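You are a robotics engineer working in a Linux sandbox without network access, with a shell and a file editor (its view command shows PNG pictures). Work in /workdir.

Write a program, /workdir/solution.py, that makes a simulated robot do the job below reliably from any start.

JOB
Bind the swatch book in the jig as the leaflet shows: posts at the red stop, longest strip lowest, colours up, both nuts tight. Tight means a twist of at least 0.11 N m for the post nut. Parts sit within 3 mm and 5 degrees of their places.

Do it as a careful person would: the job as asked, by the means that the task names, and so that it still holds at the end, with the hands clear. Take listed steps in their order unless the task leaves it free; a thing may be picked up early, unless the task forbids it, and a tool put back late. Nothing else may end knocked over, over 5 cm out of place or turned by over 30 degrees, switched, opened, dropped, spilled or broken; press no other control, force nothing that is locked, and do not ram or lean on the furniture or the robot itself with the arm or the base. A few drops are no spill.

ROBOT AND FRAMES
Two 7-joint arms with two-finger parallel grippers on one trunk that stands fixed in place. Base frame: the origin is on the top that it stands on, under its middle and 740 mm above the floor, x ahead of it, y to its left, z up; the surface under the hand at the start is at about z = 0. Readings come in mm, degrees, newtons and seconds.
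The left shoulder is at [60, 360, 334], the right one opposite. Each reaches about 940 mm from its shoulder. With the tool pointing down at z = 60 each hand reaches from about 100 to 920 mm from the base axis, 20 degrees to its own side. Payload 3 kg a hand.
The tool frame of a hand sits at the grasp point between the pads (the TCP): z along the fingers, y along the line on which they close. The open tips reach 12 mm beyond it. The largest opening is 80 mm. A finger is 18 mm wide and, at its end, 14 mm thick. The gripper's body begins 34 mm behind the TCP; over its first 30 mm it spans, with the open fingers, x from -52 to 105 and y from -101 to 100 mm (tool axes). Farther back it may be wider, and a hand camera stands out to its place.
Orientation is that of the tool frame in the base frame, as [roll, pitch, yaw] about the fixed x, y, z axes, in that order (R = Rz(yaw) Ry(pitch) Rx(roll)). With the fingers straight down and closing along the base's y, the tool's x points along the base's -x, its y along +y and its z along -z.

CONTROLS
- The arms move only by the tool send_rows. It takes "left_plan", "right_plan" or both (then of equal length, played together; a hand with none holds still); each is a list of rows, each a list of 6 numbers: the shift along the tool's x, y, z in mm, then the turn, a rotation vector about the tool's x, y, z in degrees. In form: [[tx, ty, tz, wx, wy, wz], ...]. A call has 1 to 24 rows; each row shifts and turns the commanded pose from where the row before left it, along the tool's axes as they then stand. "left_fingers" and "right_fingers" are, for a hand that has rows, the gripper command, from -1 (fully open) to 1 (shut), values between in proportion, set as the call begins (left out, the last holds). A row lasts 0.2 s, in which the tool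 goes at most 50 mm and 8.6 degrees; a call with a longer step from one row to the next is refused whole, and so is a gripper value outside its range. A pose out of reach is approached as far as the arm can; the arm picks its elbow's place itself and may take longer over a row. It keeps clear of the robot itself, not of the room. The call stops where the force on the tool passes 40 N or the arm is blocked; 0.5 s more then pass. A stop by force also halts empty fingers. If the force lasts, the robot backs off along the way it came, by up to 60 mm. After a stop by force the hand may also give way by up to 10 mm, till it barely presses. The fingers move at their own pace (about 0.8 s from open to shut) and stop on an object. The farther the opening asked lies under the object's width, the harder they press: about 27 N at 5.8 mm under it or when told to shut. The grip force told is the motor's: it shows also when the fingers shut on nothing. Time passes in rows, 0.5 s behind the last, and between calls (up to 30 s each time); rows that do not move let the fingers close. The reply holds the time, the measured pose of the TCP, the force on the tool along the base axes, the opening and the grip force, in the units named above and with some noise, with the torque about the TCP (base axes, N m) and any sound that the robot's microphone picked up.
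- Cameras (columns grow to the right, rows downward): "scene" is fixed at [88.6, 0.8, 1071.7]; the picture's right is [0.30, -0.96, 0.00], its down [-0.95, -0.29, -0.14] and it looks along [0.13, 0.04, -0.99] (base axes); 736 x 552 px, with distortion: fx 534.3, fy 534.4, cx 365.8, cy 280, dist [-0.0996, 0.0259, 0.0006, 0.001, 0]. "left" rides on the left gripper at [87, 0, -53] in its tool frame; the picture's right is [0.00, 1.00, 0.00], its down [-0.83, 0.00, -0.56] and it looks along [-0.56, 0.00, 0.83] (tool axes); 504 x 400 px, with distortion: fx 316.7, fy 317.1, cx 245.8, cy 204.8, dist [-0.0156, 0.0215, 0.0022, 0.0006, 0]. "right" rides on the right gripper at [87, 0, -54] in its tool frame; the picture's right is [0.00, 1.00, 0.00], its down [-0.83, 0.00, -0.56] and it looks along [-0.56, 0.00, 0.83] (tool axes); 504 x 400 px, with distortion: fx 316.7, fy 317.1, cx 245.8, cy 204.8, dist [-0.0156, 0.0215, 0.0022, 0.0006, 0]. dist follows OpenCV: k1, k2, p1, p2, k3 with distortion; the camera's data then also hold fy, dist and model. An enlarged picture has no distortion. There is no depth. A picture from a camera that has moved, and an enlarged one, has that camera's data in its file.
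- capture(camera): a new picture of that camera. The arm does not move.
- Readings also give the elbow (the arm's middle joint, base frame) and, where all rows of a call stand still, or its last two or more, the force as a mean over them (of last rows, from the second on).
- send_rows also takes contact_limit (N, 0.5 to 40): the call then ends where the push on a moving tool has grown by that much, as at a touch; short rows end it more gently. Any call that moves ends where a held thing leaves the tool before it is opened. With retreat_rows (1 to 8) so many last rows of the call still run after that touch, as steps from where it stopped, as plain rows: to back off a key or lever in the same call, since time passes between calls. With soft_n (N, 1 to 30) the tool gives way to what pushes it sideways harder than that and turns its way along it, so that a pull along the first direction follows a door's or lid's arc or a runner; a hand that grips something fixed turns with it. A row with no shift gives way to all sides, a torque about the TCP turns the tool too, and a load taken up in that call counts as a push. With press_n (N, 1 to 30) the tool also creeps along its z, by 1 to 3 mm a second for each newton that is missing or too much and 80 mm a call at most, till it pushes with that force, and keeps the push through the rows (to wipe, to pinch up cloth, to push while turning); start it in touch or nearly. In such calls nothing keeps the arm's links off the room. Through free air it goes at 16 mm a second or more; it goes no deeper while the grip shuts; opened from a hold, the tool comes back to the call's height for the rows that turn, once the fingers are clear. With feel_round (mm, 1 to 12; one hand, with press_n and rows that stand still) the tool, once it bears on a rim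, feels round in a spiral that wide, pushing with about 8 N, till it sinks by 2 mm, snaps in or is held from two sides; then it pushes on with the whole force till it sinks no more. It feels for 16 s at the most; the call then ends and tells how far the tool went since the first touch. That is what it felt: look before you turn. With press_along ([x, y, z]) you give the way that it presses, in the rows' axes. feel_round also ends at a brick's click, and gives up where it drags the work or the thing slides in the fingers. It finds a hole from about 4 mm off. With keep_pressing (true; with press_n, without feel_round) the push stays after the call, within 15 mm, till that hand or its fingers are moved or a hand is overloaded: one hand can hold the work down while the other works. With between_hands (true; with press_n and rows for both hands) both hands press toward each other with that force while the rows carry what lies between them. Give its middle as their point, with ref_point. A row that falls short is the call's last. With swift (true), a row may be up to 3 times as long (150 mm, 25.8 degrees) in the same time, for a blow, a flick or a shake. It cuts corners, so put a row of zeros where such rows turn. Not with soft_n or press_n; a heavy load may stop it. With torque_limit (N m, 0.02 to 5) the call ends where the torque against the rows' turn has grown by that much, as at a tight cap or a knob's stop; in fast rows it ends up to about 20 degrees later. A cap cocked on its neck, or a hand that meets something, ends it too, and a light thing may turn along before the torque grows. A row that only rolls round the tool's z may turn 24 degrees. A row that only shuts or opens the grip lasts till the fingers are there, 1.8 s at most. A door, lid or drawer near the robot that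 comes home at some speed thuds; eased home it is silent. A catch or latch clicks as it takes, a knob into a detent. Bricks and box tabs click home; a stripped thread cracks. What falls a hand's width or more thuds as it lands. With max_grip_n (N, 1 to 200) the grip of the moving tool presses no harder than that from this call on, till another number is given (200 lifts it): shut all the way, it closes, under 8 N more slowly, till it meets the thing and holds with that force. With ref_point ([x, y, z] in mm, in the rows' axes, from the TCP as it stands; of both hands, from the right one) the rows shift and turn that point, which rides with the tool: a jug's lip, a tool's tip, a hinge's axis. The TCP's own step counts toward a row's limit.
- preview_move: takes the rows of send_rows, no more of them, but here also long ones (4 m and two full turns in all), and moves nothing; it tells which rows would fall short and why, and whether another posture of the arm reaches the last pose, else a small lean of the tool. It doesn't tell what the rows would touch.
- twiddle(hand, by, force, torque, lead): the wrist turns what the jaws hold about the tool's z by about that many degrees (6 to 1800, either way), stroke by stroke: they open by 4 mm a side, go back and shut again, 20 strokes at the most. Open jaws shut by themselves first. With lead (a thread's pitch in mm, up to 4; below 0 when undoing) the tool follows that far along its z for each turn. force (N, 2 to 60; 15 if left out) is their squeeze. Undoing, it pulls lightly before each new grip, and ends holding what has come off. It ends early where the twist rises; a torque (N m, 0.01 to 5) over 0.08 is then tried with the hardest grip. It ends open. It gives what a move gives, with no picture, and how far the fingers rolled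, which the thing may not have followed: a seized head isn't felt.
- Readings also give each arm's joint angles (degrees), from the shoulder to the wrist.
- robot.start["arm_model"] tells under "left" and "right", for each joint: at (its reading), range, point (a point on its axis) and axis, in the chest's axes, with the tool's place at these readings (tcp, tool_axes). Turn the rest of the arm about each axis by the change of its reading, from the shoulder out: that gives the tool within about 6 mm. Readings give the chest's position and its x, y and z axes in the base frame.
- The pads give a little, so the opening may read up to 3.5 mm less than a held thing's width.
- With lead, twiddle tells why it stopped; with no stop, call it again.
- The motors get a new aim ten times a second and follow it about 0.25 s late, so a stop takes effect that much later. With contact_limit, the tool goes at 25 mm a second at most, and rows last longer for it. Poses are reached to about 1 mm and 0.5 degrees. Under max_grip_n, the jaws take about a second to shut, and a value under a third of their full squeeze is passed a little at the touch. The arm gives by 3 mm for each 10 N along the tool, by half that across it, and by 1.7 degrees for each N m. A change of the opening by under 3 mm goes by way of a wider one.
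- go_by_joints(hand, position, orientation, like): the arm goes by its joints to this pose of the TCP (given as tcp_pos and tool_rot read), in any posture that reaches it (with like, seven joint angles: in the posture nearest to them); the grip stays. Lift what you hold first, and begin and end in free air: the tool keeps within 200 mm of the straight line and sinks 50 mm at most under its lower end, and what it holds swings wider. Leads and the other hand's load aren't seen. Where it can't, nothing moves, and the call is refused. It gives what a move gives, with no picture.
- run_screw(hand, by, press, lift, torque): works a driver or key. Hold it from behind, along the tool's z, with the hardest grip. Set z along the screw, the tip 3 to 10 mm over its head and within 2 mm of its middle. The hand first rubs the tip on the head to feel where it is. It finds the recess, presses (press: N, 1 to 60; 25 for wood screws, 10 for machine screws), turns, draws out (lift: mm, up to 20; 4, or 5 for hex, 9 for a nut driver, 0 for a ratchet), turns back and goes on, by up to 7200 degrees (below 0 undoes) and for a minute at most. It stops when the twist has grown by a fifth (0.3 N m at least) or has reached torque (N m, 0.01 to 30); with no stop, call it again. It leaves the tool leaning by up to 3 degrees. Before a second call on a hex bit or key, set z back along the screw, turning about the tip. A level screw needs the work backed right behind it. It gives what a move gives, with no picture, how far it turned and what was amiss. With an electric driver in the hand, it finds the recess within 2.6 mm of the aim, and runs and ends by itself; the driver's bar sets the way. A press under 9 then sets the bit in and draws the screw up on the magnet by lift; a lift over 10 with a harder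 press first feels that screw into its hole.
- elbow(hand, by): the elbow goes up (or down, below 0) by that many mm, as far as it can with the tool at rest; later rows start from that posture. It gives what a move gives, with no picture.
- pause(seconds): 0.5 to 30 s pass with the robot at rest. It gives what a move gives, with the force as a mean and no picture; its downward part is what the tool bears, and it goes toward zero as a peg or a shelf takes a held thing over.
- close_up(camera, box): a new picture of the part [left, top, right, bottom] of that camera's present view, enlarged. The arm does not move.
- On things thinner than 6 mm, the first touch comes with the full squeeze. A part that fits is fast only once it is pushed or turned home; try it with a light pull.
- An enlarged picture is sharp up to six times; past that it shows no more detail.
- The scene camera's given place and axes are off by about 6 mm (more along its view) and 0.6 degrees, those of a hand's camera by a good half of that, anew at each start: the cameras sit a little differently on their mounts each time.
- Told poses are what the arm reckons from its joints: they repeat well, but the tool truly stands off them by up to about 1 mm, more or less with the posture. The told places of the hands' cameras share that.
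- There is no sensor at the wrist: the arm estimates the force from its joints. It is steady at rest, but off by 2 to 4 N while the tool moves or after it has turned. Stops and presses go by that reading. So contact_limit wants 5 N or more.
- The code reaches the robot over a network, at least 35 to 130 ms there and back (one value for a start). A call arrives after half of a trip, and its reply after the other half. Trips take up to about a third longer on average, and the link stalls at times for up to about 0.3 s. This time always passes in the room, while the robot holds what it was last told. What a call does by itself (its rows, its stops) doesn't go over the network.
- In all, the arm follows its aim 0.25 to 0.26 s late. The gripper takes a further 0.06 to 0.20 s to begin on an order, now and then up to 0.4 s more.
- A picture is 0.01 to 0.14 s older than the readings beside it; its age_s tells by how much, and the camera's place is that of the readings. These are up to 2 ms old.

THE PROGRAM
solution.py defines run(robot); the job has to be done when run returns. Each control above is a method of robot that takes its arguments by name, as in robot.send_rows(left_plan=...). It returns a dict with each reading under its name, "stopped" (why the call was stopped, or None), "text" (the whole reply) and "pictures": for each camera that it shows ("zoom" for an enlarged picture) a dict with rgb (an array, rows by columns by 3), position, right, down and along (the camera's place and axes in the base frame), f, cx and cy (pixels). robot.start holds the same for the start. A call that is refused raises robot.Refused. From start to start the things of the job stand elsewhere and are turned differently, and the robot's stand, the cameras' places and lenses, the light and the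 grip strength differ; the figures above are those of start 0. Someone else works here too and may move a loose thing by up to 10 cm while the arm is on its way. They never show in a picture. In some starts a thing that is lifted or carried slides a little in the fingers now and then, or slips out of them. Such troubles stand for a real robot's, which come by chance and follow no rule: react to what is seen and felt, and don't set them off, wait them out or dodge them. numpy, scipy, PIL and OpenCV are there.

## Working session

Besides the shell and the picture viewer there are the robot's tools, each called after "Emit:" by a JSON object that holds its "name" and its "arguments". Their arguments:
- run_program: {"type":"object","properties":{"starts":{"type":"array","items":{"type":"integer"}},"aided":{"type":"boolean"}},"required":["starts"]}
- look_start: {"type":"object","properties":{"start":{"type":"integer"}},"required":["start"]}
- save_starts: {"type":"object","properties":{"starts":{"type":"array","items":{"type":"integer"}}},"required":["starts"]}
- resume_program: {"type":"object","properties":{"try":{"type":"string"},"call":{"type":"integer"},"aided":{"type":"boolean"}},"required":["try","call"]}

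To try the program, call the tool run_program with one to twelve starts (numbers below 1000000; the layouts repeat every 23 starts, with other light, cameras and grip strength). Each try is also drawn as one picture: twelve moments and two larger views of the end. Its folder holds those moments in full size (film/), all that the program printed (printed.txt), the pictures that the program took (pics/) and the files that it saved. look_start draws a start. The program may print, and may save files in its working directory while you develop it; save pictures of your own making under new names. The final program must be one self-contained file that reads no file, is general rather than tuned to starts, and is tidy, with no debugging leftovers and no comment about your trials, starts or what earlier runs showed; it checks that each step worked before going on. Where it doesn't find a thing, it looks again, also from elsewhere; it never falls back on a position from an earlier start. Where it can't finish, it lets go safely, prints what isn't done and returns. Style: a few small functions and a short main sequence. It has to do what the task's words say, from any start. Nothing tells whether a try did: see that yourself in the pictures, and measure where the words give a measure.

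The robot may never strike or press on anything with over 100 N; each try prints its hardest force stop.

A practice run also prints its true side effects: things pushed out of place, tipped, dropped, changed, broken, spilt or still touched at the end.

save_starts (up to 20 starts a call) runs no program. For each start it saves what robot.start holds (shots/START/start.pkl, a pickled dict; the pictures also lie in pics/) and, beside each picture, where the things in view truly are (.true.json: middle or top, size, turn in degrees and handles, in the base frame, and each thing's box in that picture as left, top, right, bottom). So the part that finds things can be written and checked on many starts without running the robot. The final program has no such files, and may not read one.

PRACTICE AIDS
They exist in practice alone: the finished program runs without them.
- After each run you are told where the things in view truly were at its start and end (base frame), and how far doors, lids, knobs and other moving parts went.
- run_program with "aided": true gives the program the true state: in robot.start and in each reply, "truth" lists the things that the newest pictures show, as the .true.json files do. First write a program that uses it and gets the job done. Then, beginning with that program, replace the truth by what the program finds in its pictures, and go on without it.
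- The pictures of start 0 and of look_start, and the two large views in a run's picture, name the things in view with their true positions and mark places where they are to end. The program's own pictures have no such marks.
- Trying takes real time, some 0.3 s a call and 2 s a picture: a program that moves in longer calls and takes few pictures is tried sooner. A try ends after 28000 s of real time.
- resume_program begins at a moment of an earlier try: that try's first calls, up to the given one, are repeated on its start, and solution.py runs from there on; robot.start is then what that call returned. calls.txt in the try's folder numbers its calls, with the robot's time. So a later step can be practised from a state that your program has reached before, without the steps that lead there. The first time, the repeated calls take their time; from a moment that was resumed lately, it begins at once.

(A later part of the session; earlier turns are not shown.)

```bash
cd /workdir; cut -c1-260 runs/007_start5/log.txt | grep -v 'find_plate'
```

```text
[1 1s]    <module> r [530.3, -226.9, 397.8] [-180.0, 0.1, 179.9] F [2.2, 1.0, 0.6] w 79.9 q [10, -13, 5, 123, 1, 70, 15]  
[2 4s]    repose<<module> r [349.9, -600.0, 380.0] [179.8, -0.1, 140.0] F [2.9, 1.0, 1.8] w 79.9 q [-38, -32, -1, 143, 0, 69, 1]  
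[3 5s]    <module> l [566.0, 352.0, 368.4] [-180.0, 0.0, 180.0] F [1.1, 1.0, -0.6] w 79.9 q [2, -9, -1, 123, 0, 66, 1]  
[4 7s]    repose<<module> l [340.0, 199.8, 399.8] [-179.9, -27.0, 179.8] F [2.6, 1.9, -1.1] w 79.9 q [49, -28, -22, 133, 4, 97, 31]  
[5 7s]   FIT calibrate view 5 [338.6  199.16 405.35  -0.14  27.01] q 0.88 moved [-3.45  5.34 -4.37 -0.08  0.01 -0.05]
[6 7s]   FIT find_jig view 6 [271.07  -0.81  -0.09  89.81   0.02] q 0.95 moved [-0.81  1.43 -0.09  0.   -0.02 -0.19]
[7 13s]    travel l [270.6, 9.2, 129.6] [-180.0, 0.0, 89.8] F [-2.1, 5.9, 4.3] w 79.9 q [70, 0, -11, 155, 0, 25, -31]  
[8 13s]   FIT run view 8 [269.63  -0.61   0.02  89.57   0.  ] q 0.90 moved [ 0.2   1.44  0.11 -0.    0.02 -0.24]
[8 13s] ===== Plate(name='back cover', paint='black', length=176)
[9 16s]    travel l [407.8, 225.3, 126.1] [179.8, -0.1, 30.0] F [-1.2, 3.9, 5.4] w 79.9 q [53, -5, -34, 161, -7, 23, -124]  
[10 16s]   FIT run view 10 [413.82 213.66   3.88 120.07   0.87] q 0.90 moved [ 2.32  0.78 -2.2   1.87 -0.02 -0.26]
[11 17s]    <module> l [392.0, 253.7, 62.8] [-179.6, 0.8, 30.0] F [-0.5, 5.8, 6.0] w 68.0 q [56, 9, -31, 163, 26, 12, -152]  
[12 17s]   FIT run view 12 [413.54 213.73   3.27 120.24   0.86] q 0.84 moved [ 0.19  0.2  -0.62  0.03  0.21  0.17]
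[13 18s]    settle l [390.3, 253.9, 37.8] [179.8, 0.0, 30.0] F [-0.6, 5.0, 4.8] w 68.0 q [45, 15, -17, 160, 42, 7, -163]  
[14 19s]    settle l [390.8, 253.8, 38.4] [-179.9, -0.1, 30.4] F [-1.8, 5.2, 5.2] w 68.0 q [46, 15, -18, 161, 41, 7, -162]  
[15 20s]    settle l [390.2, 252.8, 37.8] [-179.9, -0.1, 30.4] F [-1.1, 6.6, 4.5] w 68.0 q [46, 15, -18, 161, 41, 7, -162]  
[16 21s]    settle l [390.3, 253.0, 38.4] [-179.9, -0.1, 30.4] F [-0.2, 4.6, 5.2] w 68.0 q [46, 15, -18, 161, 40, 7, -161]  
[17 22s]    settle l [390.1, 253.9, 38.8] [-179.9, -0.1, 30.4] F [-2.0, 5.2, 4.1] w 68.0 q [46, 15, -18, 161, 40, 7, -161]  
[18 23s]    settle l [390.8, 253.2, 38.3] [179.9, 0.2, 30.0] F [-1.3, 5.4, 4.0] w 68.0 q [45, 15, -17, 160, 41, 7, -162]  
[19 24s]    settle l [390.5, 254.1, 38.2] [179.9, 0.2, 30.0] F [-0.3, 4.9, 4.9] w 68.0 q [45, 15, -17, 161, 41, 7, -162]  
[20 26s]    <module> l [390.0, 253.9, 32.4] [179.9, 0.2, 30.0] F [-2.3, 0.4, 0.7] w 68.0 q [42, 16, -14, 160, 43, 6, -164] {'contact_limit': 8} 
[21 27s]    fingers l [390.0, 253.9, 32.6] [179.9, 0.2, 29.9] F [-2.0, 1.4, 1.0] w 56.4 q [42, 16, -14, 160, 43, 6, -164]  
[22 28s]    <module> l [390.3, 253.3, 56.7] [179.9, 0.3, 29.9] F [-0.8, 0.6, -0.5] w 56.4 q [54, 11, -28, 162, 33, 10, -156]  
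[23 28s]   FIT run view 23 [413.54 213.47  28.23 119.96   0.17] q 0.94 moved [-0.06 -0.44  0.45 -0.33 -0.27  0.06]
[23 28s] held [-0.06 -0.44  0.45 -0.33 -0.27  0.06]
[24 31s]    travel l [269.7, 45.5, 66.8] [179.4, 0.4, -0.5] F [-0.9, 0.8, 0.2] w 56.4 q [83, 10, -22, 159, 21, 12, -140]  
[25 31s]   FIT run view 25 [270.14  -0.75  38.86  89.67   0.55] q 0.89 moved [ 0.11 -0.6   0.13  0.34  0.03  0.11]
[26 32s]    settle l [268.7, 45.6, 51.4] [179.7, -0.1, -0.5] F [-0.3, 2.3, -0.1] w 56.4 q [81, 14, -18, 158, 26, 10, -143]  
[27 33s]    settle l [268.7, 45.7, 52.3] [179.7, -0.1, -0.6] F [-1.4, 0.2, 0.5] w 56.4 q [81, 13, -18, 158, 25, 10, -143]  
[28 34s]    settle l [269.3, 45.2, 51.9] [179.7, -0.1, -0.6] F [-0.9, 1.3, -0.1] w 56.4 q [80, 14, -18, 158, 25, 10, -143]  
[29 35s]    settle l [269.2, 45.2, 52.4] [179.7, -0.1, -0.6] F [-1.8, 0.6, 0.9] w 56.4 q [80, 13, -18, 158, 25, 10, -142]  
[30 36s]    settle l [269.4, 45.4, 51.9] [179.7, -0.1, -0.6] F [-2.3, 0.4, -1.0] w 56.4 q [80, 13, -18, 158, 25, 10, -142]  
[31 36s]    settle l [269.2, 46.2, 52.4] [-179.8, 0.1, -0.5] F [-1.1, 1.8, 0.0] w 56.4 q [81, 13, -19, 158, 24, 11, -142]  
[32 38s]    settle l [269.6, 45.1, 51.8] [179.5, 0.4, -1.0] F [-0.7, 0.8, -0.9] w 56.4 q [79, 13, -17, 158, 26, 10, -144]  
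[33 39s]    <module> l [269.0, 44.7, 49.4] [178.7, 0.4, -1.1] F [-1.4, -0.9, 5.0] w 56.4 q [77, 14, -14, 158, 28, 9, -146] {'contact_limit': 10} 
[33 39s] seat [-1.3   0.67  3.01  0.42  1.06 -0.49]
[34 40s]    fingers l [268.7, 44.9, 47.1] [179.6, 0.2, -0.8] F [-1.7, -1.0, 0.8] w 66.4 q [78, 14, -16, 157, 27, 9, -144]  
[35 42s]    <module> l [269.2, 45.1, 92.2] [179.6, 0.1, -0.8] F [-0.9, -0.1, -2.3] w 66.4 q [86, 4, -28, 160, 8, 16, -130]  
[36 42s]   FIT run view 36 [267.94  -1.86  21.38  89.18   1.5 ] q 0.88 moved [-1.27  1.68  2.36  1.33  0.68 -0.38]
[36 42s]   FIT run view 36 [269.23  -1.47  19.03  90.41   0.  ] q 0.72 moved [-0.87  0.39  0.01  0.   -0.    0.84]
[37 42s] ===== Plate(name='blue strip', paint='blue', length=154)
[38 47s]    travel l [369.8, 343.0, 125.1] [-179.8, 0.2, 165.9] F [-0.3, -6.0, -3.0] w 79.4 q [28, -15, -31, 172, -20, 22, 2]  
[39 48s]    travel l [373.0, 369.4, 126.7] [179.9, 0.0, -179.6] F [0.9, -8.1, -4.0] w 79.4 q [23, -15, -30, 171, -20, 23, 12]  
[40 48s]   FIT run view 40 [386.87 371.98   2.68 179.63   0.55] q 1.00 moved [ 0.83 -2.83 -4.12 -2.46  1.39 -0.6 ]
[41 50s]    <module> l [370.8, 372.2, 41.5] [-179.6, 0.2, 179.9] F [-0.3, -5.1, -1.1] w 55.6 q [20, 11, -10, 166, 45, 3, -35]  
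[42 50s]   FIT run view 42 [386.6  372.04   2.83 179.75   0.34] q 0.98 moved [ 0.28 -0.05  0.15 -0.33  0.    0.12]
[43 51s]    settle l [369.8, 372.0, 17.2] [179.8, 0.1, 179.7] F [1.0, -5.2, -1.9] w 55.6 q [8, 18, 4, 163, 56, -2, -46]  
[44 52s]    <module> l [370.0, 371.5, 12.4] [179.9, 0.1, 179.8] F [1.3, 0.7, -0.8] w 55.6 q [6, 20, 6, 162, 60, -2, -49] {'contact_limit': 8} ["stopped in row 4 (left hand): the force on the tool changed by as much as was asked; the commanded pose now lies on 
[45 54s]    fingers l [370.0, 371.5, 12.4] [179.9, 0.1, 179.8] F [1.9, -0.1, -0.8] w 49.1 q [6, 20, 6, 162, 61, -2, -49]  
[46 55s]    <module> l [370.5, 371.7, 37.1] [179.9, 0.0, 179.8] F [1.4, 0.3, -2.0] w 49.1 q [21, 13, -10, 166, 48, 3, -38]  
[47 55s]   FIT run view 47 [386.97 371.79  27.65 179.84   0.53] q 0.94 moved [ 0.53 -0.13 -0.95  0.56  0.27  0.05]
[47 55s] held [ 0.53 -0.13 -0.95  0.56  0.27  0.05]
[48 60s]    travel l [269.0, 16.5, 83.1] [179.5, 0.0, 89.3] F [0.7, 4.2, 1.9] w 49.1 q [76, 8, -15, 156, 6, 16, -36]  
[49 60s]   FIT run view 49 [269.     0.2   73.65  89.29   0.25] q 0.90 moved [ 0.18  0.02 -0.   -0.3  -0.21 -0.06]
[50 61s]    settle l [268.6, 16.2, 67.1] [179.7, 0.0, 89.3] F [-0.9, 3.4, 1.0] w 49.1 q [78, 12, -16, 155, 13, 14, -41]  
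[51 62s]    settle l [269.5, 15.8, 67.3] [179.7, -0.1, 89.8] F [-0.4, 4.4, 1.9] w 49.1 q [78, 12, -16, 155, 13, 14, -40]  
[52 63s]    <module> l [269.6, 15.7, 66.8] [179.7, 0.0, 89.8] F [-0.5, 0.4, -0.3] w 49.1 q [78, 12, -16, 155, 13, 14, -40] {'contact_limit': 10} ["stopped in row 3 (left hand): the force on the tool changed by as much as was asked; the commanded pose now lies 
[52 63s] seat [ 0.   -0.08 35.32 -0.04  0.05  0.22]
[53 64s]    fingers l [269.9, 15.7, 66.8] [179.7, -0.1, 89.8] F [0.5, 0.0, -0.8] w 59.1 q [78, 12, -16, 155, 13, 14, -40]  
[54 65s]    <module> l [269.8, 15.8, 111.5] [179.6, 0.0, 89.8] F [0.4, -1.6, -2.8] w 59.1 q [80, 3, -21, 156, 2, 21, -33]  
[55 65s]   FIT run view 55 [270.06  -1.16  21.21  90.39   1.29] q 0.23 moved [-0.55 -0.44 -0.81 -0.36  1.23  0.82]
[55 65s]   FIT run view 55 [269.62  -1.48  19.04  89.75   0.  ] q 0.23 moved [-0.88  0.    0.02 -0.   -0.01  0.18]
[56 65s] ===== Plate(name='teal strip', paint='teal', length=143)
[57 70s]    travel l [260.2, 194.6, 129.2] [-179.9, 0.0, 166.6] F [0.6, -4.7, -2.9] w 79.9 q [-16, -80, 87, 174, 86, 81, -24]  ['left hand out of reach, approached as far as the arm can: row 12 (row 12: joint 4 at its end (1 is at the shoulder); short by 13.0 
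[58 70s]   FIT run view 58 [270.61 224.62  15.09 179.76   0.36] q 1.00 moved [ 1.31 -0.6   2.35 -0.39 -0.37 -0.06]
[59 71s]    <module> l [261.0, 197.3, 118.4] [179.7, -0.2, 168.4] F [0.6, -4.6, -2.5] w 55.9 q [-17, -85, 91, 174, 90, 85, -22]  ['left hand out of reach, approached as far as the arm can: row 1 (row 1: joint 4 at its end (1 is at the shoulder); short by 16.0 
[60 71s]   FIT run view 60 [271.01 224.54  15.25 179.66   0.1 ] q 1.00 moved [-0.4   0.08  0.16 -0.27  0.1  -0.1 ]
[61 73s]    settle l [258.6, 224.4, 29.8] [-179.8, -0.1, 179.7] F [1.8, -4.4, -3.3] w 55.9 q [-34, -61, 112, 171, 107, 58, -24]  
[62 74s]    settle l [259.6, 224.3, 29.8] [-179.9, -0.1, 179.6] F [0.8, -4.3, -3.9] w 55.9 q [-34, -61, 112, 171, 107, 58, -24]  
[63 74s]    settle l [259.5, 224.8, 30.2] [-179.8, -0.1, 179.6] F [0.5, -5.4, -3.1] w 55.9 q [-34, -61, 112, 171, 107, 58, -25]  
[64 76s]    <module> l [259.5, 224.4, 24.5] [-180.0, -0.1, 179.6] F [0.4, 3.0, 2.0] w 55.9 q [-35, -61, 113, 170, 108, 58, -25] {'contact_limit': 8} 
[65 77s]    fingers l [259.5, 224.4, 24.5] [179.9, -0.1, 179.7] F [-1.3, 1.6, 3.9] w 49.1 q [-35, -61, 113, 170, 108, 58, -25]  
[66 78s]    <module> l [259.4, 224.8, 48.7] [179.9, -0.2, 179.7] F [0.9, 2.7, -2.2] w 49.1 q [-30, -59, 106, 173, 101, 58, -22]  
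[67 78s]   FIT run view 67 [270.37 224.88  39.34 179.7    0.49] q 0.97 moved [ 0.49 -0.12 -0.83  0.59  0.21  0.  ]
[67 78s] held [ 0.49 -0.12 -0.83  0.59  0.21  0.  ]
[68 79s]    travel l [259.5, 224.9, 64.4] [179.9, -0.2, 179.7] F [1.6, 1.4, -2.3] w 49.1 q [-30, -48, 99, 174, 93, 48, -21]  ['left hand out of reach, approached as far as the arm can: row 1 (row 1: joint 4 at its end (1 is at the shoulder); short by 5.0 mm an
[69 79s]   FIT run view 69 [270.52 224.99  54.99 179.71   0.53] q 0.94 moved [-0.05 -0.01 -0.04  0.04  0.01  0.  ]
[70 82s]    settle l [269.6, 9.8, 67.3] [179.1, 0.0, 89.7] F [-0.3, 6.2, 0.7] w 49.1 q [-38, -46, 110, 147, 76, 44, -81]  
[71 83s]    settle l [269.2, 10.6, 67.0] [179.3, -0.3, 89.3] F [1.0, 6.2, 3.7] w 49.1 q [-38, -46, 110, 147, 75, 44, -81]  
[72 84s]    settle l [269.2, 10.5, 67.1] [179.3, -0.3, 89.3] F [-0.6, 5.5, 2.4] w 49.1 q [-38, -46, 110, 147, 75, 44, -81]  
[73 85s]    settle l [269.2, 9.9, 67.2] [179.3, -0.3, 89.8] F [-1.2, 6.1, 1.8] w 49.1 q [-38, -46, 110, 147, 75, 44, -81]  
[74 86s]    settle l [269.7, 10.7, 66.9] [179.3, -0.3, 89.8] F [-1.5, 5.2, 4.5] w 49.1 q [-38, -46, 110, 147, 76, 44, -81]  
[75 87s]    settle l [270.2, 11.0, 66.9] [179.6, -0.1, 89.4] F [-1.9, 5.0, 2.8] w 49.1 q [-38, -46, 110, 147, 76, 44, -82]  
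[76 88s]    settle l [269.2, 9.8, 66.9] [179.6, -0.1, 89.4] F [-0.5, 5.5, 2.9] w 49.1 q [-38, -46, 110, 147, 75, 44, -81]  
[77 90s]    <module> l [269.4, 9.7, 66.8] [179.5, -0.1, 89.4] F [-1.0, 0.5, 0.4] w 49.1 q [-38, -46, 110, 147, 75, 43, -81] {'contact_limit': 10} ["stopped in row 4 (left hand): the force on the tool changed by as much as was asked; the commanded pose now lies
[77 90s] seat [-0.74  0.13 32.39  0.13  0.12 -0.17]
[78 90s]    fingers l [269.4, 9.8, 66.7] [179.5, -0.1, 89.4] F [0.3, -0.6, -0.6] w 59.1 q [-38, -46, 110, 147, 75, 43, -81]  
[79 92s]    <module> l [268.8, 10.2, 110.8] [179.5, -0.1, 89.4] F [0.7, 0.6, -2.0] w 59.1 q [-30, -44, 99, 149, 68, 47, -77]  
[80 92s]   FIT run view 80 [271.06  -0.54  27.01  90.01   2.86] q 0.32 moved [ 0.07 -1.43  1.99  1.46 -2.46  0.41]
[80 92s]   FIT run view 80 [269.43  -0.97  19.03  89.68   0.  ] q 0.08 moved [-0.37  0.19  0.01 -0.   -0.    0.11]
[81 92s] ===== Plate(name='front cover', paint='white', length=88)
[82 98s]    travel l [141.2, -81.4, 126.8] [179.8, 0.3, -174.0] F [2.6, -3.1, -3.4] w 79.9 q [-29, -18, 113, 146, 32, 32, 63]  
[83 98s]   FIT run view 83 [ 153.86  -83.04    3.42 -175.12    0.12] q 0.87 moved [ 2.67  2.67 -3.94  0.29 -1.64 -1.03]
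[84 99s]    <module> l [154.1, -82.9, 41.2] [179.8, 0.2, -175.0] F [0.3, -4.6, -3.0] w 55.9 q [-50, -31, 137, 140, 54, 26, 45]  
[85 99s]   FIT run view 85 [ 153.9   -82.91    3.74 -174.94    0.21] q 0.85 moved [-0.06 -0.12  0.31  0.07  0.19  0.19]
[86 100s]    settle l [154.1, -83.3, 17.6] [179.8, 0.3, -175.0] F [2.0, -4.3, -1.8] w 55.9 q [-55, -34, 142, 139, 58, 24, 42]  
[87 100s]    settle l [154.4, -83.3, 18.7] [-179.5, -0.1, -175.0] F [0.0, -3.4, -2.5] w 55.9 q [-56, -34, 143, 139, 59, 23, 41]  
[88 102s]    settle l [153.7, -82.3, 17.7] [179.8, 0.2, -174.5] F [1.2, -2.6, -4.8] w 55.9 q [-55, -34, 142, 139, 58, 24, 42]  
[89 102s]    settle l [153.8, -82.2, 18.1] [179.8, 0.0, -175.1] F [-0.1, -4.6, -2.8] w 55.9 q [-55, -34, 142, 139, 58, 24, 42]  
[90 103s]    settle l [154.2, -83.3, 17.9] [179.8, 0.0, -175.1] F [1.0, -4.7, -2.9] w 55.9 q [-55, -34, 142, 139, 58, 24, 42]  
[91 104s]    settle l [154.0, -83.4, 18.3] [-179.7, 0.2, -174.6] F [1.9, -5.8, -3.9] w 55.9 q [-55, -34, 142, 139, 59, 23, 42]  
[92 105s]    settle l [153.5, -82.6, 18.8] [-179.9, -0.3, -175.0] F [1.3, -3.7, -2.4] w 55.9 q [-55, -34, 142, 139, 58, 24, 41]  
[93 107s]    <module> l [153.7, -82.6, 12.3] [-179.9, -0.2, -175.0] F [-0.3, -0.5, 0.4] w 55.9 q [-56, -35, 143, 138, 60, 24, 40] {'contact_limit': 8} 
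[94 108s]    fingers l [153.9, -82.5, 12.4] [-180.0, -0.2, -175.0] F [0.1, -0.4, -0.1] w 48.9 q [-56, -35, 143, 138, 60, 24, 40]  
[95 109s]    <module> l [153.6, -82.2, 37.5] [-180.0, -0.2, -175.0] F [1.3, -0.2, -1.9] w 48.9 q [-52, -31, 138, 140, 55, 25, 44]  
[96 109s]   FIT run view 96 [ 153.63  -82.15   27.84 -175.08    0.68] q 0.92 moved [-0.07 -0.05 -1.16 -0.68  0.26 -0.08]
[96 109s] held [-0.07 -0.05 -1.16 -0.68  0.26 -0.08]
[97 113s]    travel l [269.0, 0.4, 81.9] [-179.4, -0.1, 89.8] F [-1.8, 2.9, 3.3] w 48.9 q [-73, -14, 138, 151, 29, 21, -52]  
[98 113s]   FIT run view 98 [268.96   0.43  72.31  89.6    0.77] q 0.81 moved [ 0.08 -0.01  0.07  0.66  0.34 -0.12]
[99 114s]    settle l [269.6, -0.2, 67.1] [179.7, -0.5, 89.8] F [-0.6, 2.7, 4.1] w 48.9 q [-77, -17, 143, 151, 32, 19, -53]  
[100 115s]    settle l [269.1, -0.8, 67.3] [179.7, -0.5, 89.7] F [-1.8, 4.1, 2.4] w 48.9 q [-77, -17, 143, 150, 32, 19, -53]  
[101 116s]    settle l [269.8, -1.0, 67.3] [-179.6, -0.8, 89.7] F [-0.3, 3.2, 2.2] w 48.9 q [-77, -17, 143, 150, 32, 20, -54]  
[102 117s]    settle l [269.6, -0.5, 67.2] [179.7, -0.5, 89.8] F [-0.6, 4.6, 3.6] w 48.9 q [-76, -17, 143, 150, 32, 19, -53]  
[103 118s]    <module> l [269.7, -0.4, 67.2] [179.7, -0.5, 89.8] F [-1.1, -1.6, -0.4] w 48.9 q [-76, -17, 143, 150, 32, 19, -53] {'contact_limit': 10} ["stopped in row 3 (left hand): the force on the tool changed by as much as was asked; the commanded pose now
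[103 118s] seat [ 0.3  -0.18 29.59 -0.31  0.09  0.02]
[104 119s]    fingers l [269.7, -0.4, 67.1] [179.7, -0.5, 89.8] F [-2.1, -1.9, -1.5] w 58.9 q [-76, -17, 143, 150, 32, 19, -53]  
[105 120s]    <module> l [269.4, -0.3, 111.5] [179.7, -0.5, 89.8] F [-2.2, -1.8, -3.0] w 58.9 q [-65, -8, 128, 153, 14, 23, -40]  
[106 120s]   FIT run view 106 [271.32   0.3   28.35  92.06   0.75] q 0.20 moved [ 0.91 -1.69  0.33  0.57 -0.49  2.49]
[106 120s]   FIT run view 106 [268.78  -0.31  19.02  89.56   0.01] q 0.10 moved [ 0.29  0.85 -0.   -0.    0.   -0.01]
[107 120s] cpu 4.679089402
```

```bash
cd /workdir && ls && ls src dev runs && cat src/a_head.py && cat src/b_vision.py
```

```text
dev
mont.py
pics
runs
shots
solution.py
src
start0
dev:
base0.py
cal.py
col.py
fin.py
geo.py
hooks.py
jig.py
mount0.npy
mount1.npy
ov.py
show.py
t1.py
t2.py
tri.py
x1.py

runs:
002_start0
003_start0
004_start0
005_start0
006_start0
006_start10
006_start2
006_start24
006_start3
006_start6
006_start9
007_start5

src:
a_head.py
b_vision.py
c_arm.py
"""Binds the swatch book: back cover into the jig, strips and front cover onto its posts, two nuts.

Lengths are in mm, angles in degrees; a pose is a 4 x 4 matrix in the base frame. The frame of a
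plate sits in the middle of its top face, x pointing to the end with the holes. The jig's frame
sits on the table, x pointing to the red stop. A nut's frame sits in the middle of its foot.
"""
from collections import namedtuple

import cv2
import numpy as np
from scipy.ndimage import gaussian_filter1d
from scipy.spatial.transform import Rotation

Plate = namedtuple("Plate", "name paint length")
PLATES = [Plate("back cover", "black", 176), Plate("purple strip", "purple", 165),
          Plate("blue strip", "blue", 154), Plate("teal strip", "teal", 143),
          Plate("green strip", "green", 132), Plate("yellow strip", "yellow", 121),
          Plate("orange strip", "orange", 110), Plate("red strip", "red", 99),
          Plate("front cover", "white", 88)]
BACK = PLATES[0]
WIDTH, THICK = 50.0, 3.0
HOLES, HOLE_RADIUS = (16.0, 68.0), 3.5          # measured from the end of a plate
POST_HEIGHT = 34.0                              # above the back cover
BED_HEIGHT, STOP_HEIGHT = 16.0, 19.4
NUT_PROFILE = ((8.5, 0), (8.5, 4), (11.7, 11), (11.7, 21.5), (10.5, 23))    # radius, height

FINGER_TIP, FINGER_WIDTH, FINGER_THICK = 12.0, 17.6, 14.1
# Edges of the finger at +y as its camera sees them, y counted from the face of the pad.
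FINGER_EDGES = (((6.4, 9, 11.55), (6.4, 1, 11.55)), ((8.8, 14.15, -4), (8.8, 14.1, 7)),
                ((-8.8, 0, 0), (-8.8, 0, -5.2)), ((-8.8, 1, -5.67), (-8.8, 7, -5.67)),
                ((9, 22.9, -17), (9, 16, -7)), ((-9, 8.42, -7), (-9, 13.53, -17)))

TABLE_RGB = np.array([0.87, 1.0, 0.81])
# Ranges of hue, saturation and brightness (that of the table nearby is 1).
PAINTS = {"table": ((65, 150), (0.10, 0.31), (0, 9)), "red": ((-20, 12), (0.35, 1), (0.3, 9)),
          "orange": ((13, 30), (0.5, 1), (0.8, 9)), "yellow": ((38, 62), (0.45, 1), (0.9, 9)),
          "green": ((95, 140), (0.31, 1), (0.6, 9)), "teal": ((160, 198), (0.3, 1), (0.4, 9)),
          "blue": ((205, 245), (0.3, 1), (0.4, 9)), "purple": ((250, 300), (0.22, 1), (0.3, 9)),
          "brass": ((25, 62), (0.38, 1), (0, 9)), "wood": ((18, 45), (0.25, 0.62), (0.3, 9)),
          "black": ((-40, 320), (0, 0.2), (0, 0.62)), "grey": ((-40, 320), (0, 0.12), (0.5, 1.3)),
          "white": ((-40, 320), (0, 0.13), (1.15, 9))}


class Unfinished(Exception):
    """A step could not be done."""


# ---------------------------------------------------------------- geometry

def shift(x=0.0, y=0.0, z=0.0):
    pose = np.eye(4)
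    pose[:3, 3] = x, y, z
    return pose


def turn(x=0.0, y=0.0, z=0.0):
    pose = np.eye(4)
    pose[:3, :3] = Rotation.from_rotvec([x, y, z], degrees=True).as_matrix()
    return pose


def inverse(pose):
    return np.linalg.inv(pose)


def apply(pose, points):
    return np.asarray(points, float) @ pose[:3, :3].T + pose[:3, 3]


def between(first, second):
    """Shift and rotation vector that lead from one pose to another, in the axes of the first."""
    step = inverse(first) @ second
    return np.r_[step[:3, 3], Rotation.from_matrix(step[:3, :3]).as_rotvec(degrees=True)]


def heading(pose):
    return np.degrees(np.arctan2(-pose[0, 1], pose[1, 1]))


def tilt(pose):
    return np.degrees(np.arccos(min(1.0, abs(pose[2, 2]))))


def level(pose, z=None):
    return shift(pose[0, 3], pose[1, 3], pose[2, 3] if z is None else z) @ turn(z=heading(pose))


def wrap(angle, middle=0.0):
    return (angle - middle + 180) % 360 - 180 + middle


def grid(xs, ys, zs=(0.0,)):
    return np.stack(np.meshgrid(xs, ys, zs, indexing="ij"), -1).reshape(-1, 3).astype(float)


DOWN = turn(y=180)


# ---------------------------------------------------------------- pictures

class View:
    """An undistorted picture, the pose of its camera, and which of its pixels the fingers hide."""

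    def __init__(self, picture, camera, balance, fingers=()):
        self.rgb = picture["rgb"].astype(np.float32) * np.float32(balance)
        self.focal, self.centre = picture["f"], np.array([picture["cx"], picture["cy"]])
        self.camera = camera
        self.smooth = cv2.GaussianBlur(self.rgb, (0, 0), 0.8)
        self.clear = np.ones(self.rgb.shape[:2], np.float32)
        for corners in fingers:
            cv2.fillConvexPoly(self.clear, cv2.convexHull(np.int32(self.project(corners))), 0)
        self.clear = cv2.erode(self.clear, np.ones((5, 5)), borderValue=0)
        self.hsv = cv2.cvtColor(self.smooth, cv2.COLOR_RGB2HSV)
        self.hsv[..., 0] = wrap(self.hsv[..., 0], 140)
        self.hsv[..., 2] /= 255
        self.hsv[..., 2] /= self.table_light()

    def table_light(self):
        """The brightness of the table round each pixel."""
        table, value = self.paint("table"), self.hsv[..., 2]
        mean = ((table * value).sum() + 0.5) / (table.sum() + 1)
        spread = [cv2.blur(cv2.blur(image, (61, 61)), (61, 61)) for image in (table * value, table)]
        return (spread[0] + 0.02 * mean) / (spread[1] + 0.02)

    def paint(self, name):
        low, high = np.array(PAINTS[name], np.float32).T
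        return cv2.inRange(self.hsv, low, high) / np.float32(255) * self.clear

    def project(self, points):
        local = apply(inverse(self.camera), points)
        return local[..., :2] / np.maximum(local[..., 2:], 1) * self.focal + self.centre

    def shows(self, image, points):
        """The values of an image of this view at points of the room; 0 outside it."""
        return sample(image, self.project(points))


def sample(image, pixels):
    pixels = np.clip(pixels, -1e4, 1e4).astype(np.float32)
    if pixels.ndim == 2:
        return sample(image, pixels[None])[0]
    return cv2.remap(image, pixels[..., 0], pixels[..., 1], cv2.INTER_LINEAR)


def white_balance(picture):
    """Gains that give the table its own colour."""
    rgb = cv2.GaussianBlur(picture["rgb"].astype(np.float32), (0, 0), 1.5)
    table = cv2.inRange(cv2.cvtColor(rgb, cv2.COLOR_RGB2HSV), (58, 0.11, 40), (170, 0.45, 245)) > 0
    if table.mean() < 0.05:
        return np.ones(3)
    colour = np.median(rgb[table], axis=0)
    return TABLE_RGB * colour[1] / colour


# ---------------------------------------------------------------- outlines
# An outline is a function of the eye's place in the thing's frame. It gives groups of edge points
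# (point, tangent, height of the side face in sight below it), each group with its paint.

def line(start, end, count):
    start, end = np.array(start, float), np.array(end, float)
    steps = (np.arange(count)[:, None] + 1) / (count + 1)
    tangent = (end - start) / np.linalg.norm(end - start)
    return np.c_[start + steps * (end - start), np.tile(tangent, (count, 1)), np.zeros(count)]


def with_sides(edges, eye, height):
    outward = np.cross(edges[:, 3:6], (0, 0, 1))
    edges[:, 6] = height * (((eye - edges[:, :3]) * outward).sum(1) > 0)
    return edges


def polygon(corners, z, spacing):
    sides = zip(corners, corners[1:] + corners[:1])
    return np.vstack([line((*a, z), (*b, z), max(1, int(np.hypot(*np.subtract(a, b)) / spacing)))
                      for a, b in sides])


def rectangle(length, width, z, spacing):
    x, y = length / 2, width / 2
    return polygon([(-x, -y), (x, -y), (x, y), (-x, y)], z, spacing)


def ring(x, z, radius, count):
    angle = np.linspace(0, -2 * np.pi, count, endpoint=False)
    cos, sin, zero = np.cos(angle), np.sin(angle), np.zeros(count)
    return np.c_[x + radius * cos, radius * sin, z + zero, sin, -cos, zero, zero]


def silhouette(profile, x, eye, count):
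    """Edge points round an upright turned part."""
    points = np.vstack([ring(x, z, radius, 48)[:, :3] for radius, z in profile])
    ahead = points.mean(0) - eye
    right = np.cross(ahead, (0.01, 0.02, 1))
    axes = np.array([right, np.cross(ahead, right), ahead])
    seen = (points - eye) @ (axes.T / np.linalg.norm(axes, axis=1))
    flat = seen[:, :2] / seen[:, 2:]
    hull = cv2.convexHull(np.float32(1000 * flat), clockwise=True, returnPoints=False).ravel()
    hull = np.r_[hull, hull[0]]
    run = np.r_[0, np.cumsum(np.linalg.norm(np.diff(flat[hull], axis=0), axis=1))]
    at = np.linspace(0, run[-1], count, endpoint=False)
    here, onward = (np.stack([np.interp(s, run, axis) for axis in points[hull].T], 1)
                    for s in (at, at + run[-1] / 300))
    tangent = (onward - here) / np.linalg.norm(onward - here, axis=1, keepdims=True)
    return np.c_[here, tangent, np.zeros(count)]


def hole_places(plate):
    return [plate.length / 2 - distance for distance in HOLES]


def posts_outline(covered):
    profile = ((3, covered), (3, POST_HEIGHT - 5), (1.7, POST_HEIGHT))
    return lambda eye: [(silhouette(profile, x, eye, 30), "brass") for x in hole_places(BACK)]


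def plate_outline(plate):
    def outline(eye):
        rim = with_sides(rectangle(plate.length, WIDTH, 0, 3), eye, THICK)
        if plate is BACK:
            return [(rim, plate.paint)] + posts_outline(0)(eye)
        holes = [with_sides(ring(x, 0, HOLE_RADIUS, 16), eye, THICK) for x in hole_places(plate)]
        return [(edges, plate.paint) for edges in [rim] + holes]
    return outline


def jig_outline(eye):
    half = [(95.8, 30.85), (70.1, 30.85), (70.1, 25.85), (88.8, 25.85)]
    red = polygon(half + [(x, -y) for x, y in reversed(half)], STOP_HEIGHT, 2.5)
    grey = red * (-1, -1, 1, -1, -1, 1, 1)
    return [(with_sides(rectangle(209.6, 90, 6.8, 8), eye, 7), None),
            (with_sides(rectangle(169.6, 39.6, BED_HEIGHT, 8), eye, 9), None),
            (with_sides(red, eye, 12), "red"), (with_sides(grey, eye, 12), None)]


def nut_outline(eye):
    return [(silhouette(NUT_PROFILE, 0, eye, 60), "brass")]


def fingers_outline(opening):
    right = np.vstack([line(start, end, 10) for start, end in FINGER_EDGES])
    right[:, 1] += opening / 2
    return lambda eye: [(right, None), (right * (1, -1, 1, -1, 1, -1, 1), None)]


def finger_blocks(tool, opening):
    """The corners of the tip and of the shank of either finger."""
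    tip = grid((-9, 9), (0, 14.5), (-6, 12))
    shank = np.r_[grid((-10, 10), (7, 15.5), [-5]), grid((-11, 11), (22, 36), [-34])]
    return [apply(tool, (block + (0, opening / 2, 0)) * (1, side, 1))
            for block in (tip, shank) for side in (1, -1)]


# ---------------------------------------------------------------- fitting outlines to pictures

Fit = namedtuple("Fit", "pose quality")


def find_edges(view, pose, edges, inside, reach):
    """Seeks each edge point's edge across the outline: gives pixel, normal and whether found."""
    points = apply(pose, edges[:, :3])
    pixels = view.project(points)
    along = view.project(points + 0.05 * edges[:, 3:6] @ pose[:3, :3].T) - pixels
    normal = along[:, ::-1] * (-1, 1) / (np.linalg.norm(along, axis=1, keepdims=True) + 1e-9)
    steps = np.arange(-np.ceil(reach) - 1, np.ceil(reach) + 1.1, 0.5)
    track = pixels[:, None] + steps[:, None] * normal[:, None]
    slope = gaussian_filter1d(np.sqrt(sample(view.smooth, track) + 10), 1.0, axis=1, order=1)
    slope = np.linalg.norm(slope, axis=2)
    before, at, after = slope[:, :-2], slope[:, 1:-1], slope[:, 2:]
    track, steps = track[:, 1:-1], steps[1:-1]
    score = np.sqrt(at) * (at >= before) * (at > after) * (at > 0.06) * (sample(view.clear, track) > 0.9)
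    score *= 1 - 0.4 * (steps / steps[-1]) ** 2
    if inside is not None:
        score *= 0.3 + sample(inside, track - 2 * normal[:, None]) * (
            1 - 0.5 * sample(inside, track + 2 * normal[:, None]))
    best = np.arange(len(edges)), score.argmax(1)
    peak = (before - after)[best] / np.minimum((before - 2 * at + after)[best], -1e-9) / 4
    return track[best] + np.clip(peak, -0.25, 0.25)[:, None] * normal, normal, score[best] > 0


def misses(view, pose, edges, targets, normal):
    """By how many pixels each point misses its edge, and how that changes with the pose."""
    upper, lower = edges[:, :3], edges[:, :3] - edges[:, 6:] * (0, 0, 1)
    miss = [((view.project(apply(pose, points)) - targets) * normal).sum(1) for points in (upper, lower)]
    is_lower = abs(miss[1]) < abs(miss[0])
    points, miss = np.where(is_lower[:, None], lower, upper), np.where(is_lower, miss[1], miss[0])
    nudges = [axis + 0 * points for axis in np.eye(3)]
    nudges += [np.radians(np.cross(axis, points)) for axis in np.eye(3)]
    moved = ((view.project(apply(pose, points + 0.01 * np.array(nudges))) - targets) * normal).sum(2)
    return miss, np.c_[(moved - miss).T / 0.01, np.ones(len(miss))]


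def fit_outline(view, outline, guess, doubt, reach):
    """Moves an outline from a guess onto the picture's edges.

    doubt is how far each of the six coordinates may be off, reach how far off (mm) an edge is
    sought. A seventh unknown takes up the swelling of the outline by blur. The quality is the
    share of the points in sight that end on an edge, as a mean over the groups of the outline.
    """
    scale = view.focal / np.linalg.norm(guess[:3, 3] - view.camera[:3, 3])
    finest = max(2.0, 0.6 * scale)
    stiffness = np.diag(np.r_[doubt, 0.4] ** -2.0)
    pose, swelling, paints = guess, 0.0, {None: None}
    for span in np.r_[np.geomspace(max(reach * scale, finest), finest, 5), finest]:
        groups = outline(apply(inverse(pose), view.camera[:3, 3]))
        paints.update({paint: view.paint(paint) for _, paint in groups if paint not in paints})
        finds = [find_edges(view, pose, edges, paints[paint], span) for edges, paint in groups]
        targets, normal, found = (np.concatenate(part) for part in zip(*finds))
        edges = np.vstack([edges for edges, _ in groups])
        for tolerance in span * np.array([0.6, 0.3, 0.2]):
            miss, slopes = misses(view, pose, edges, targets - swelling * normal, normal)
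            weight = found * np.where(edges[:, 6] > 0, 0.3, 1) / (1 + (miss / tolerance) ** 2) ** 2
            weighted = slopes.T * weight * (2 / span) ** 2
            pull = stiffness @ np.r_[between(guess, pose), swelling]
            step = -np.linalg.solve(weighted @ slopes + stiffness, weighted @ miss + pull)
            pose, swelling = pose @ shift(*step[:3]) @ turn(*step[3:6]), swelling + step[6]
    in_sight = view.shows(view.clear, apply(pose, edges[:, :3])) > 0.9
    hit = found & in_sight & (abs(miss) < 0.4 * finest)
    cuts = np.cumsum([len(edges) for edges, _ in groups])[:-1]
    shares = [hits.sum() / seen.sum() for hits, seen in zip(np.split(hit, cuts), np.split(in_sight, cuts))
              if seen.mean() > 0.3]
    return Fit(pose, np.mean(shares) if shares else 0.0)


def best_fit(view, outline, guesses, doubt, reach):
    fits = [fit_outline(view, outline, guess, doubt, reach) for guess in guesses]
    return max(fits, key=lambda fit: fit.quality, default=Fit(None, 0.0))


# ---------------------------------------------------------------- finding things

CELL = 2.5
MAP_X, MAP_Y = np.arange(-60, 620, CELL), np.arange(-700, 1000, CELL)


def from_above(view, image, z):
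    """An image of the view, laid onto the level plane at a height."""
    return view.shows(image, grid(MAP_X, MAP_Y, [z]).reshape(len(MAP_X), len(MAP_Y), 3))


def match(layers, z, angles, count, least):
    """The best level poses of a pattern: layers are pairs of a map and a weight function of x, y."""
    cells = np.argwhere(sum(image for image, _ in layers) > 0.5)
    if len(cells) == 0:
        return []
    low, high = cells.min(0), cells.max(0) + 1
    x, y = np.mgrid[-50:51, -50:51] * CELL
    scores = []
    for angle in np.radians(angles):
        along, across = x * np.cos(angle) + y * np.sin(angle), y * np.cos(angle) - x * np.sin(angle)
        scores.append(sum(cv2.filter2D(image[low[0]:high[0], low[1]:high[1]], -1,
                                       np.float32(weights(along, across)), borderType=cv2.BORDER_CONSTANT)
                          for image, weights in layers))
    best, turned, poses = np.max(scores, 0), np.argmax(scores, 0), []
    while len(poses) < count and best.max() > least:
        i, j = np.unravel_index(best.argmax(), best.shape)
        poses.append(shift(MAP_X[low[0] + i], MAP_Y[low[1] + j], z) @ turn(z=angles[turned[i, j]]))
        best[max(i - 8, 0):i + 9, max(j - 8, 0):j + 9] = 0
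    return poses


def patch(length, width, rim=8):
    """Weights that ask for a filled rectangle with an empty rim."""
    def weights(x, y):
        beyond = np.maximum(abs(x) - length / 2, abs(y) - width / 2)
        inner, outer = beyond < 0, (beyond > 2) & (beyond < 2 + rim)
        return inner / inner.sum() - outer / outer.sum()
    return weights


def painted(view, plate, pose):
    """The share of the plate's face in sight that has its paint."""
    face = apply(pose, grid(np.linspace(-0.45, 0.45, 16) * plate.length, (-18, -9, 9, 18)))
    return view.shows(view.paint(plate.paint), face).sum() / max(view.shows(view.clear, face).sum(), 16)


def find_plate(view, plate):
    layers = [(from_above(view, view.paint(plate.paint), 10), patch(plate.length, WIDTH))]
    guesses = [pose @ turn(z=end) for pose in match(layers, 10, np.arange(0, 180, 6), 3, 0.45)
               for end in (0, 180)]
    fit = best_fit(view, plate_outline(plate), guesses, (8, 8, 6, 10, 6, 6), 8)
    sound = fit.quality > 0.58 and -6 < fit.pose[2, 3] < 70 and painted(view, plate, fit.pose) > 0.6
    return fit if sound else None


def find_jig(view):
    def stop(x, y):
        inner = (x > 70) & (x < 97) & (abs(y) < 32) & ((x > 88) | (abs(y) > 25))
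        outer = (x > 50) & (x < 112) & (abs(y) < 20) & (abs(x - 92) > 10)
        return inner / inner.sum() - outer / outer.sum()
    dull = np.maximum(view.paint("grey"), view.paint("black"))
    layers = [(from_above(view, view.paint("red"), 15), stop), (from_above(view, dull, 7), patch(210, 90))]
    guesses = [level(pose, 0) for pose in match(layers, 0, np.arange(0, 360, 3), 3, 0.7)]
    fit = best_fit(view, jig_outline, guesses, (5, 5, 0.5, 0.1, 0.1, 3), 4)
    return fit if fit.quality > 0.5 else None


def find_nuts(view):
    layers = [(from_above(view, view.paint("brass"), 14), patch(20, 20, 14))]
    fits = [fit_outline(view, nut_outline, level(pose, 0), (5, 5, 0.5, 0.1, 0.1, 0.1), 5)
            for pose in match(layers, 0, [0], 6, 0.5)]
    return [fit for fit in fits if fit.quality > 0.68]
```

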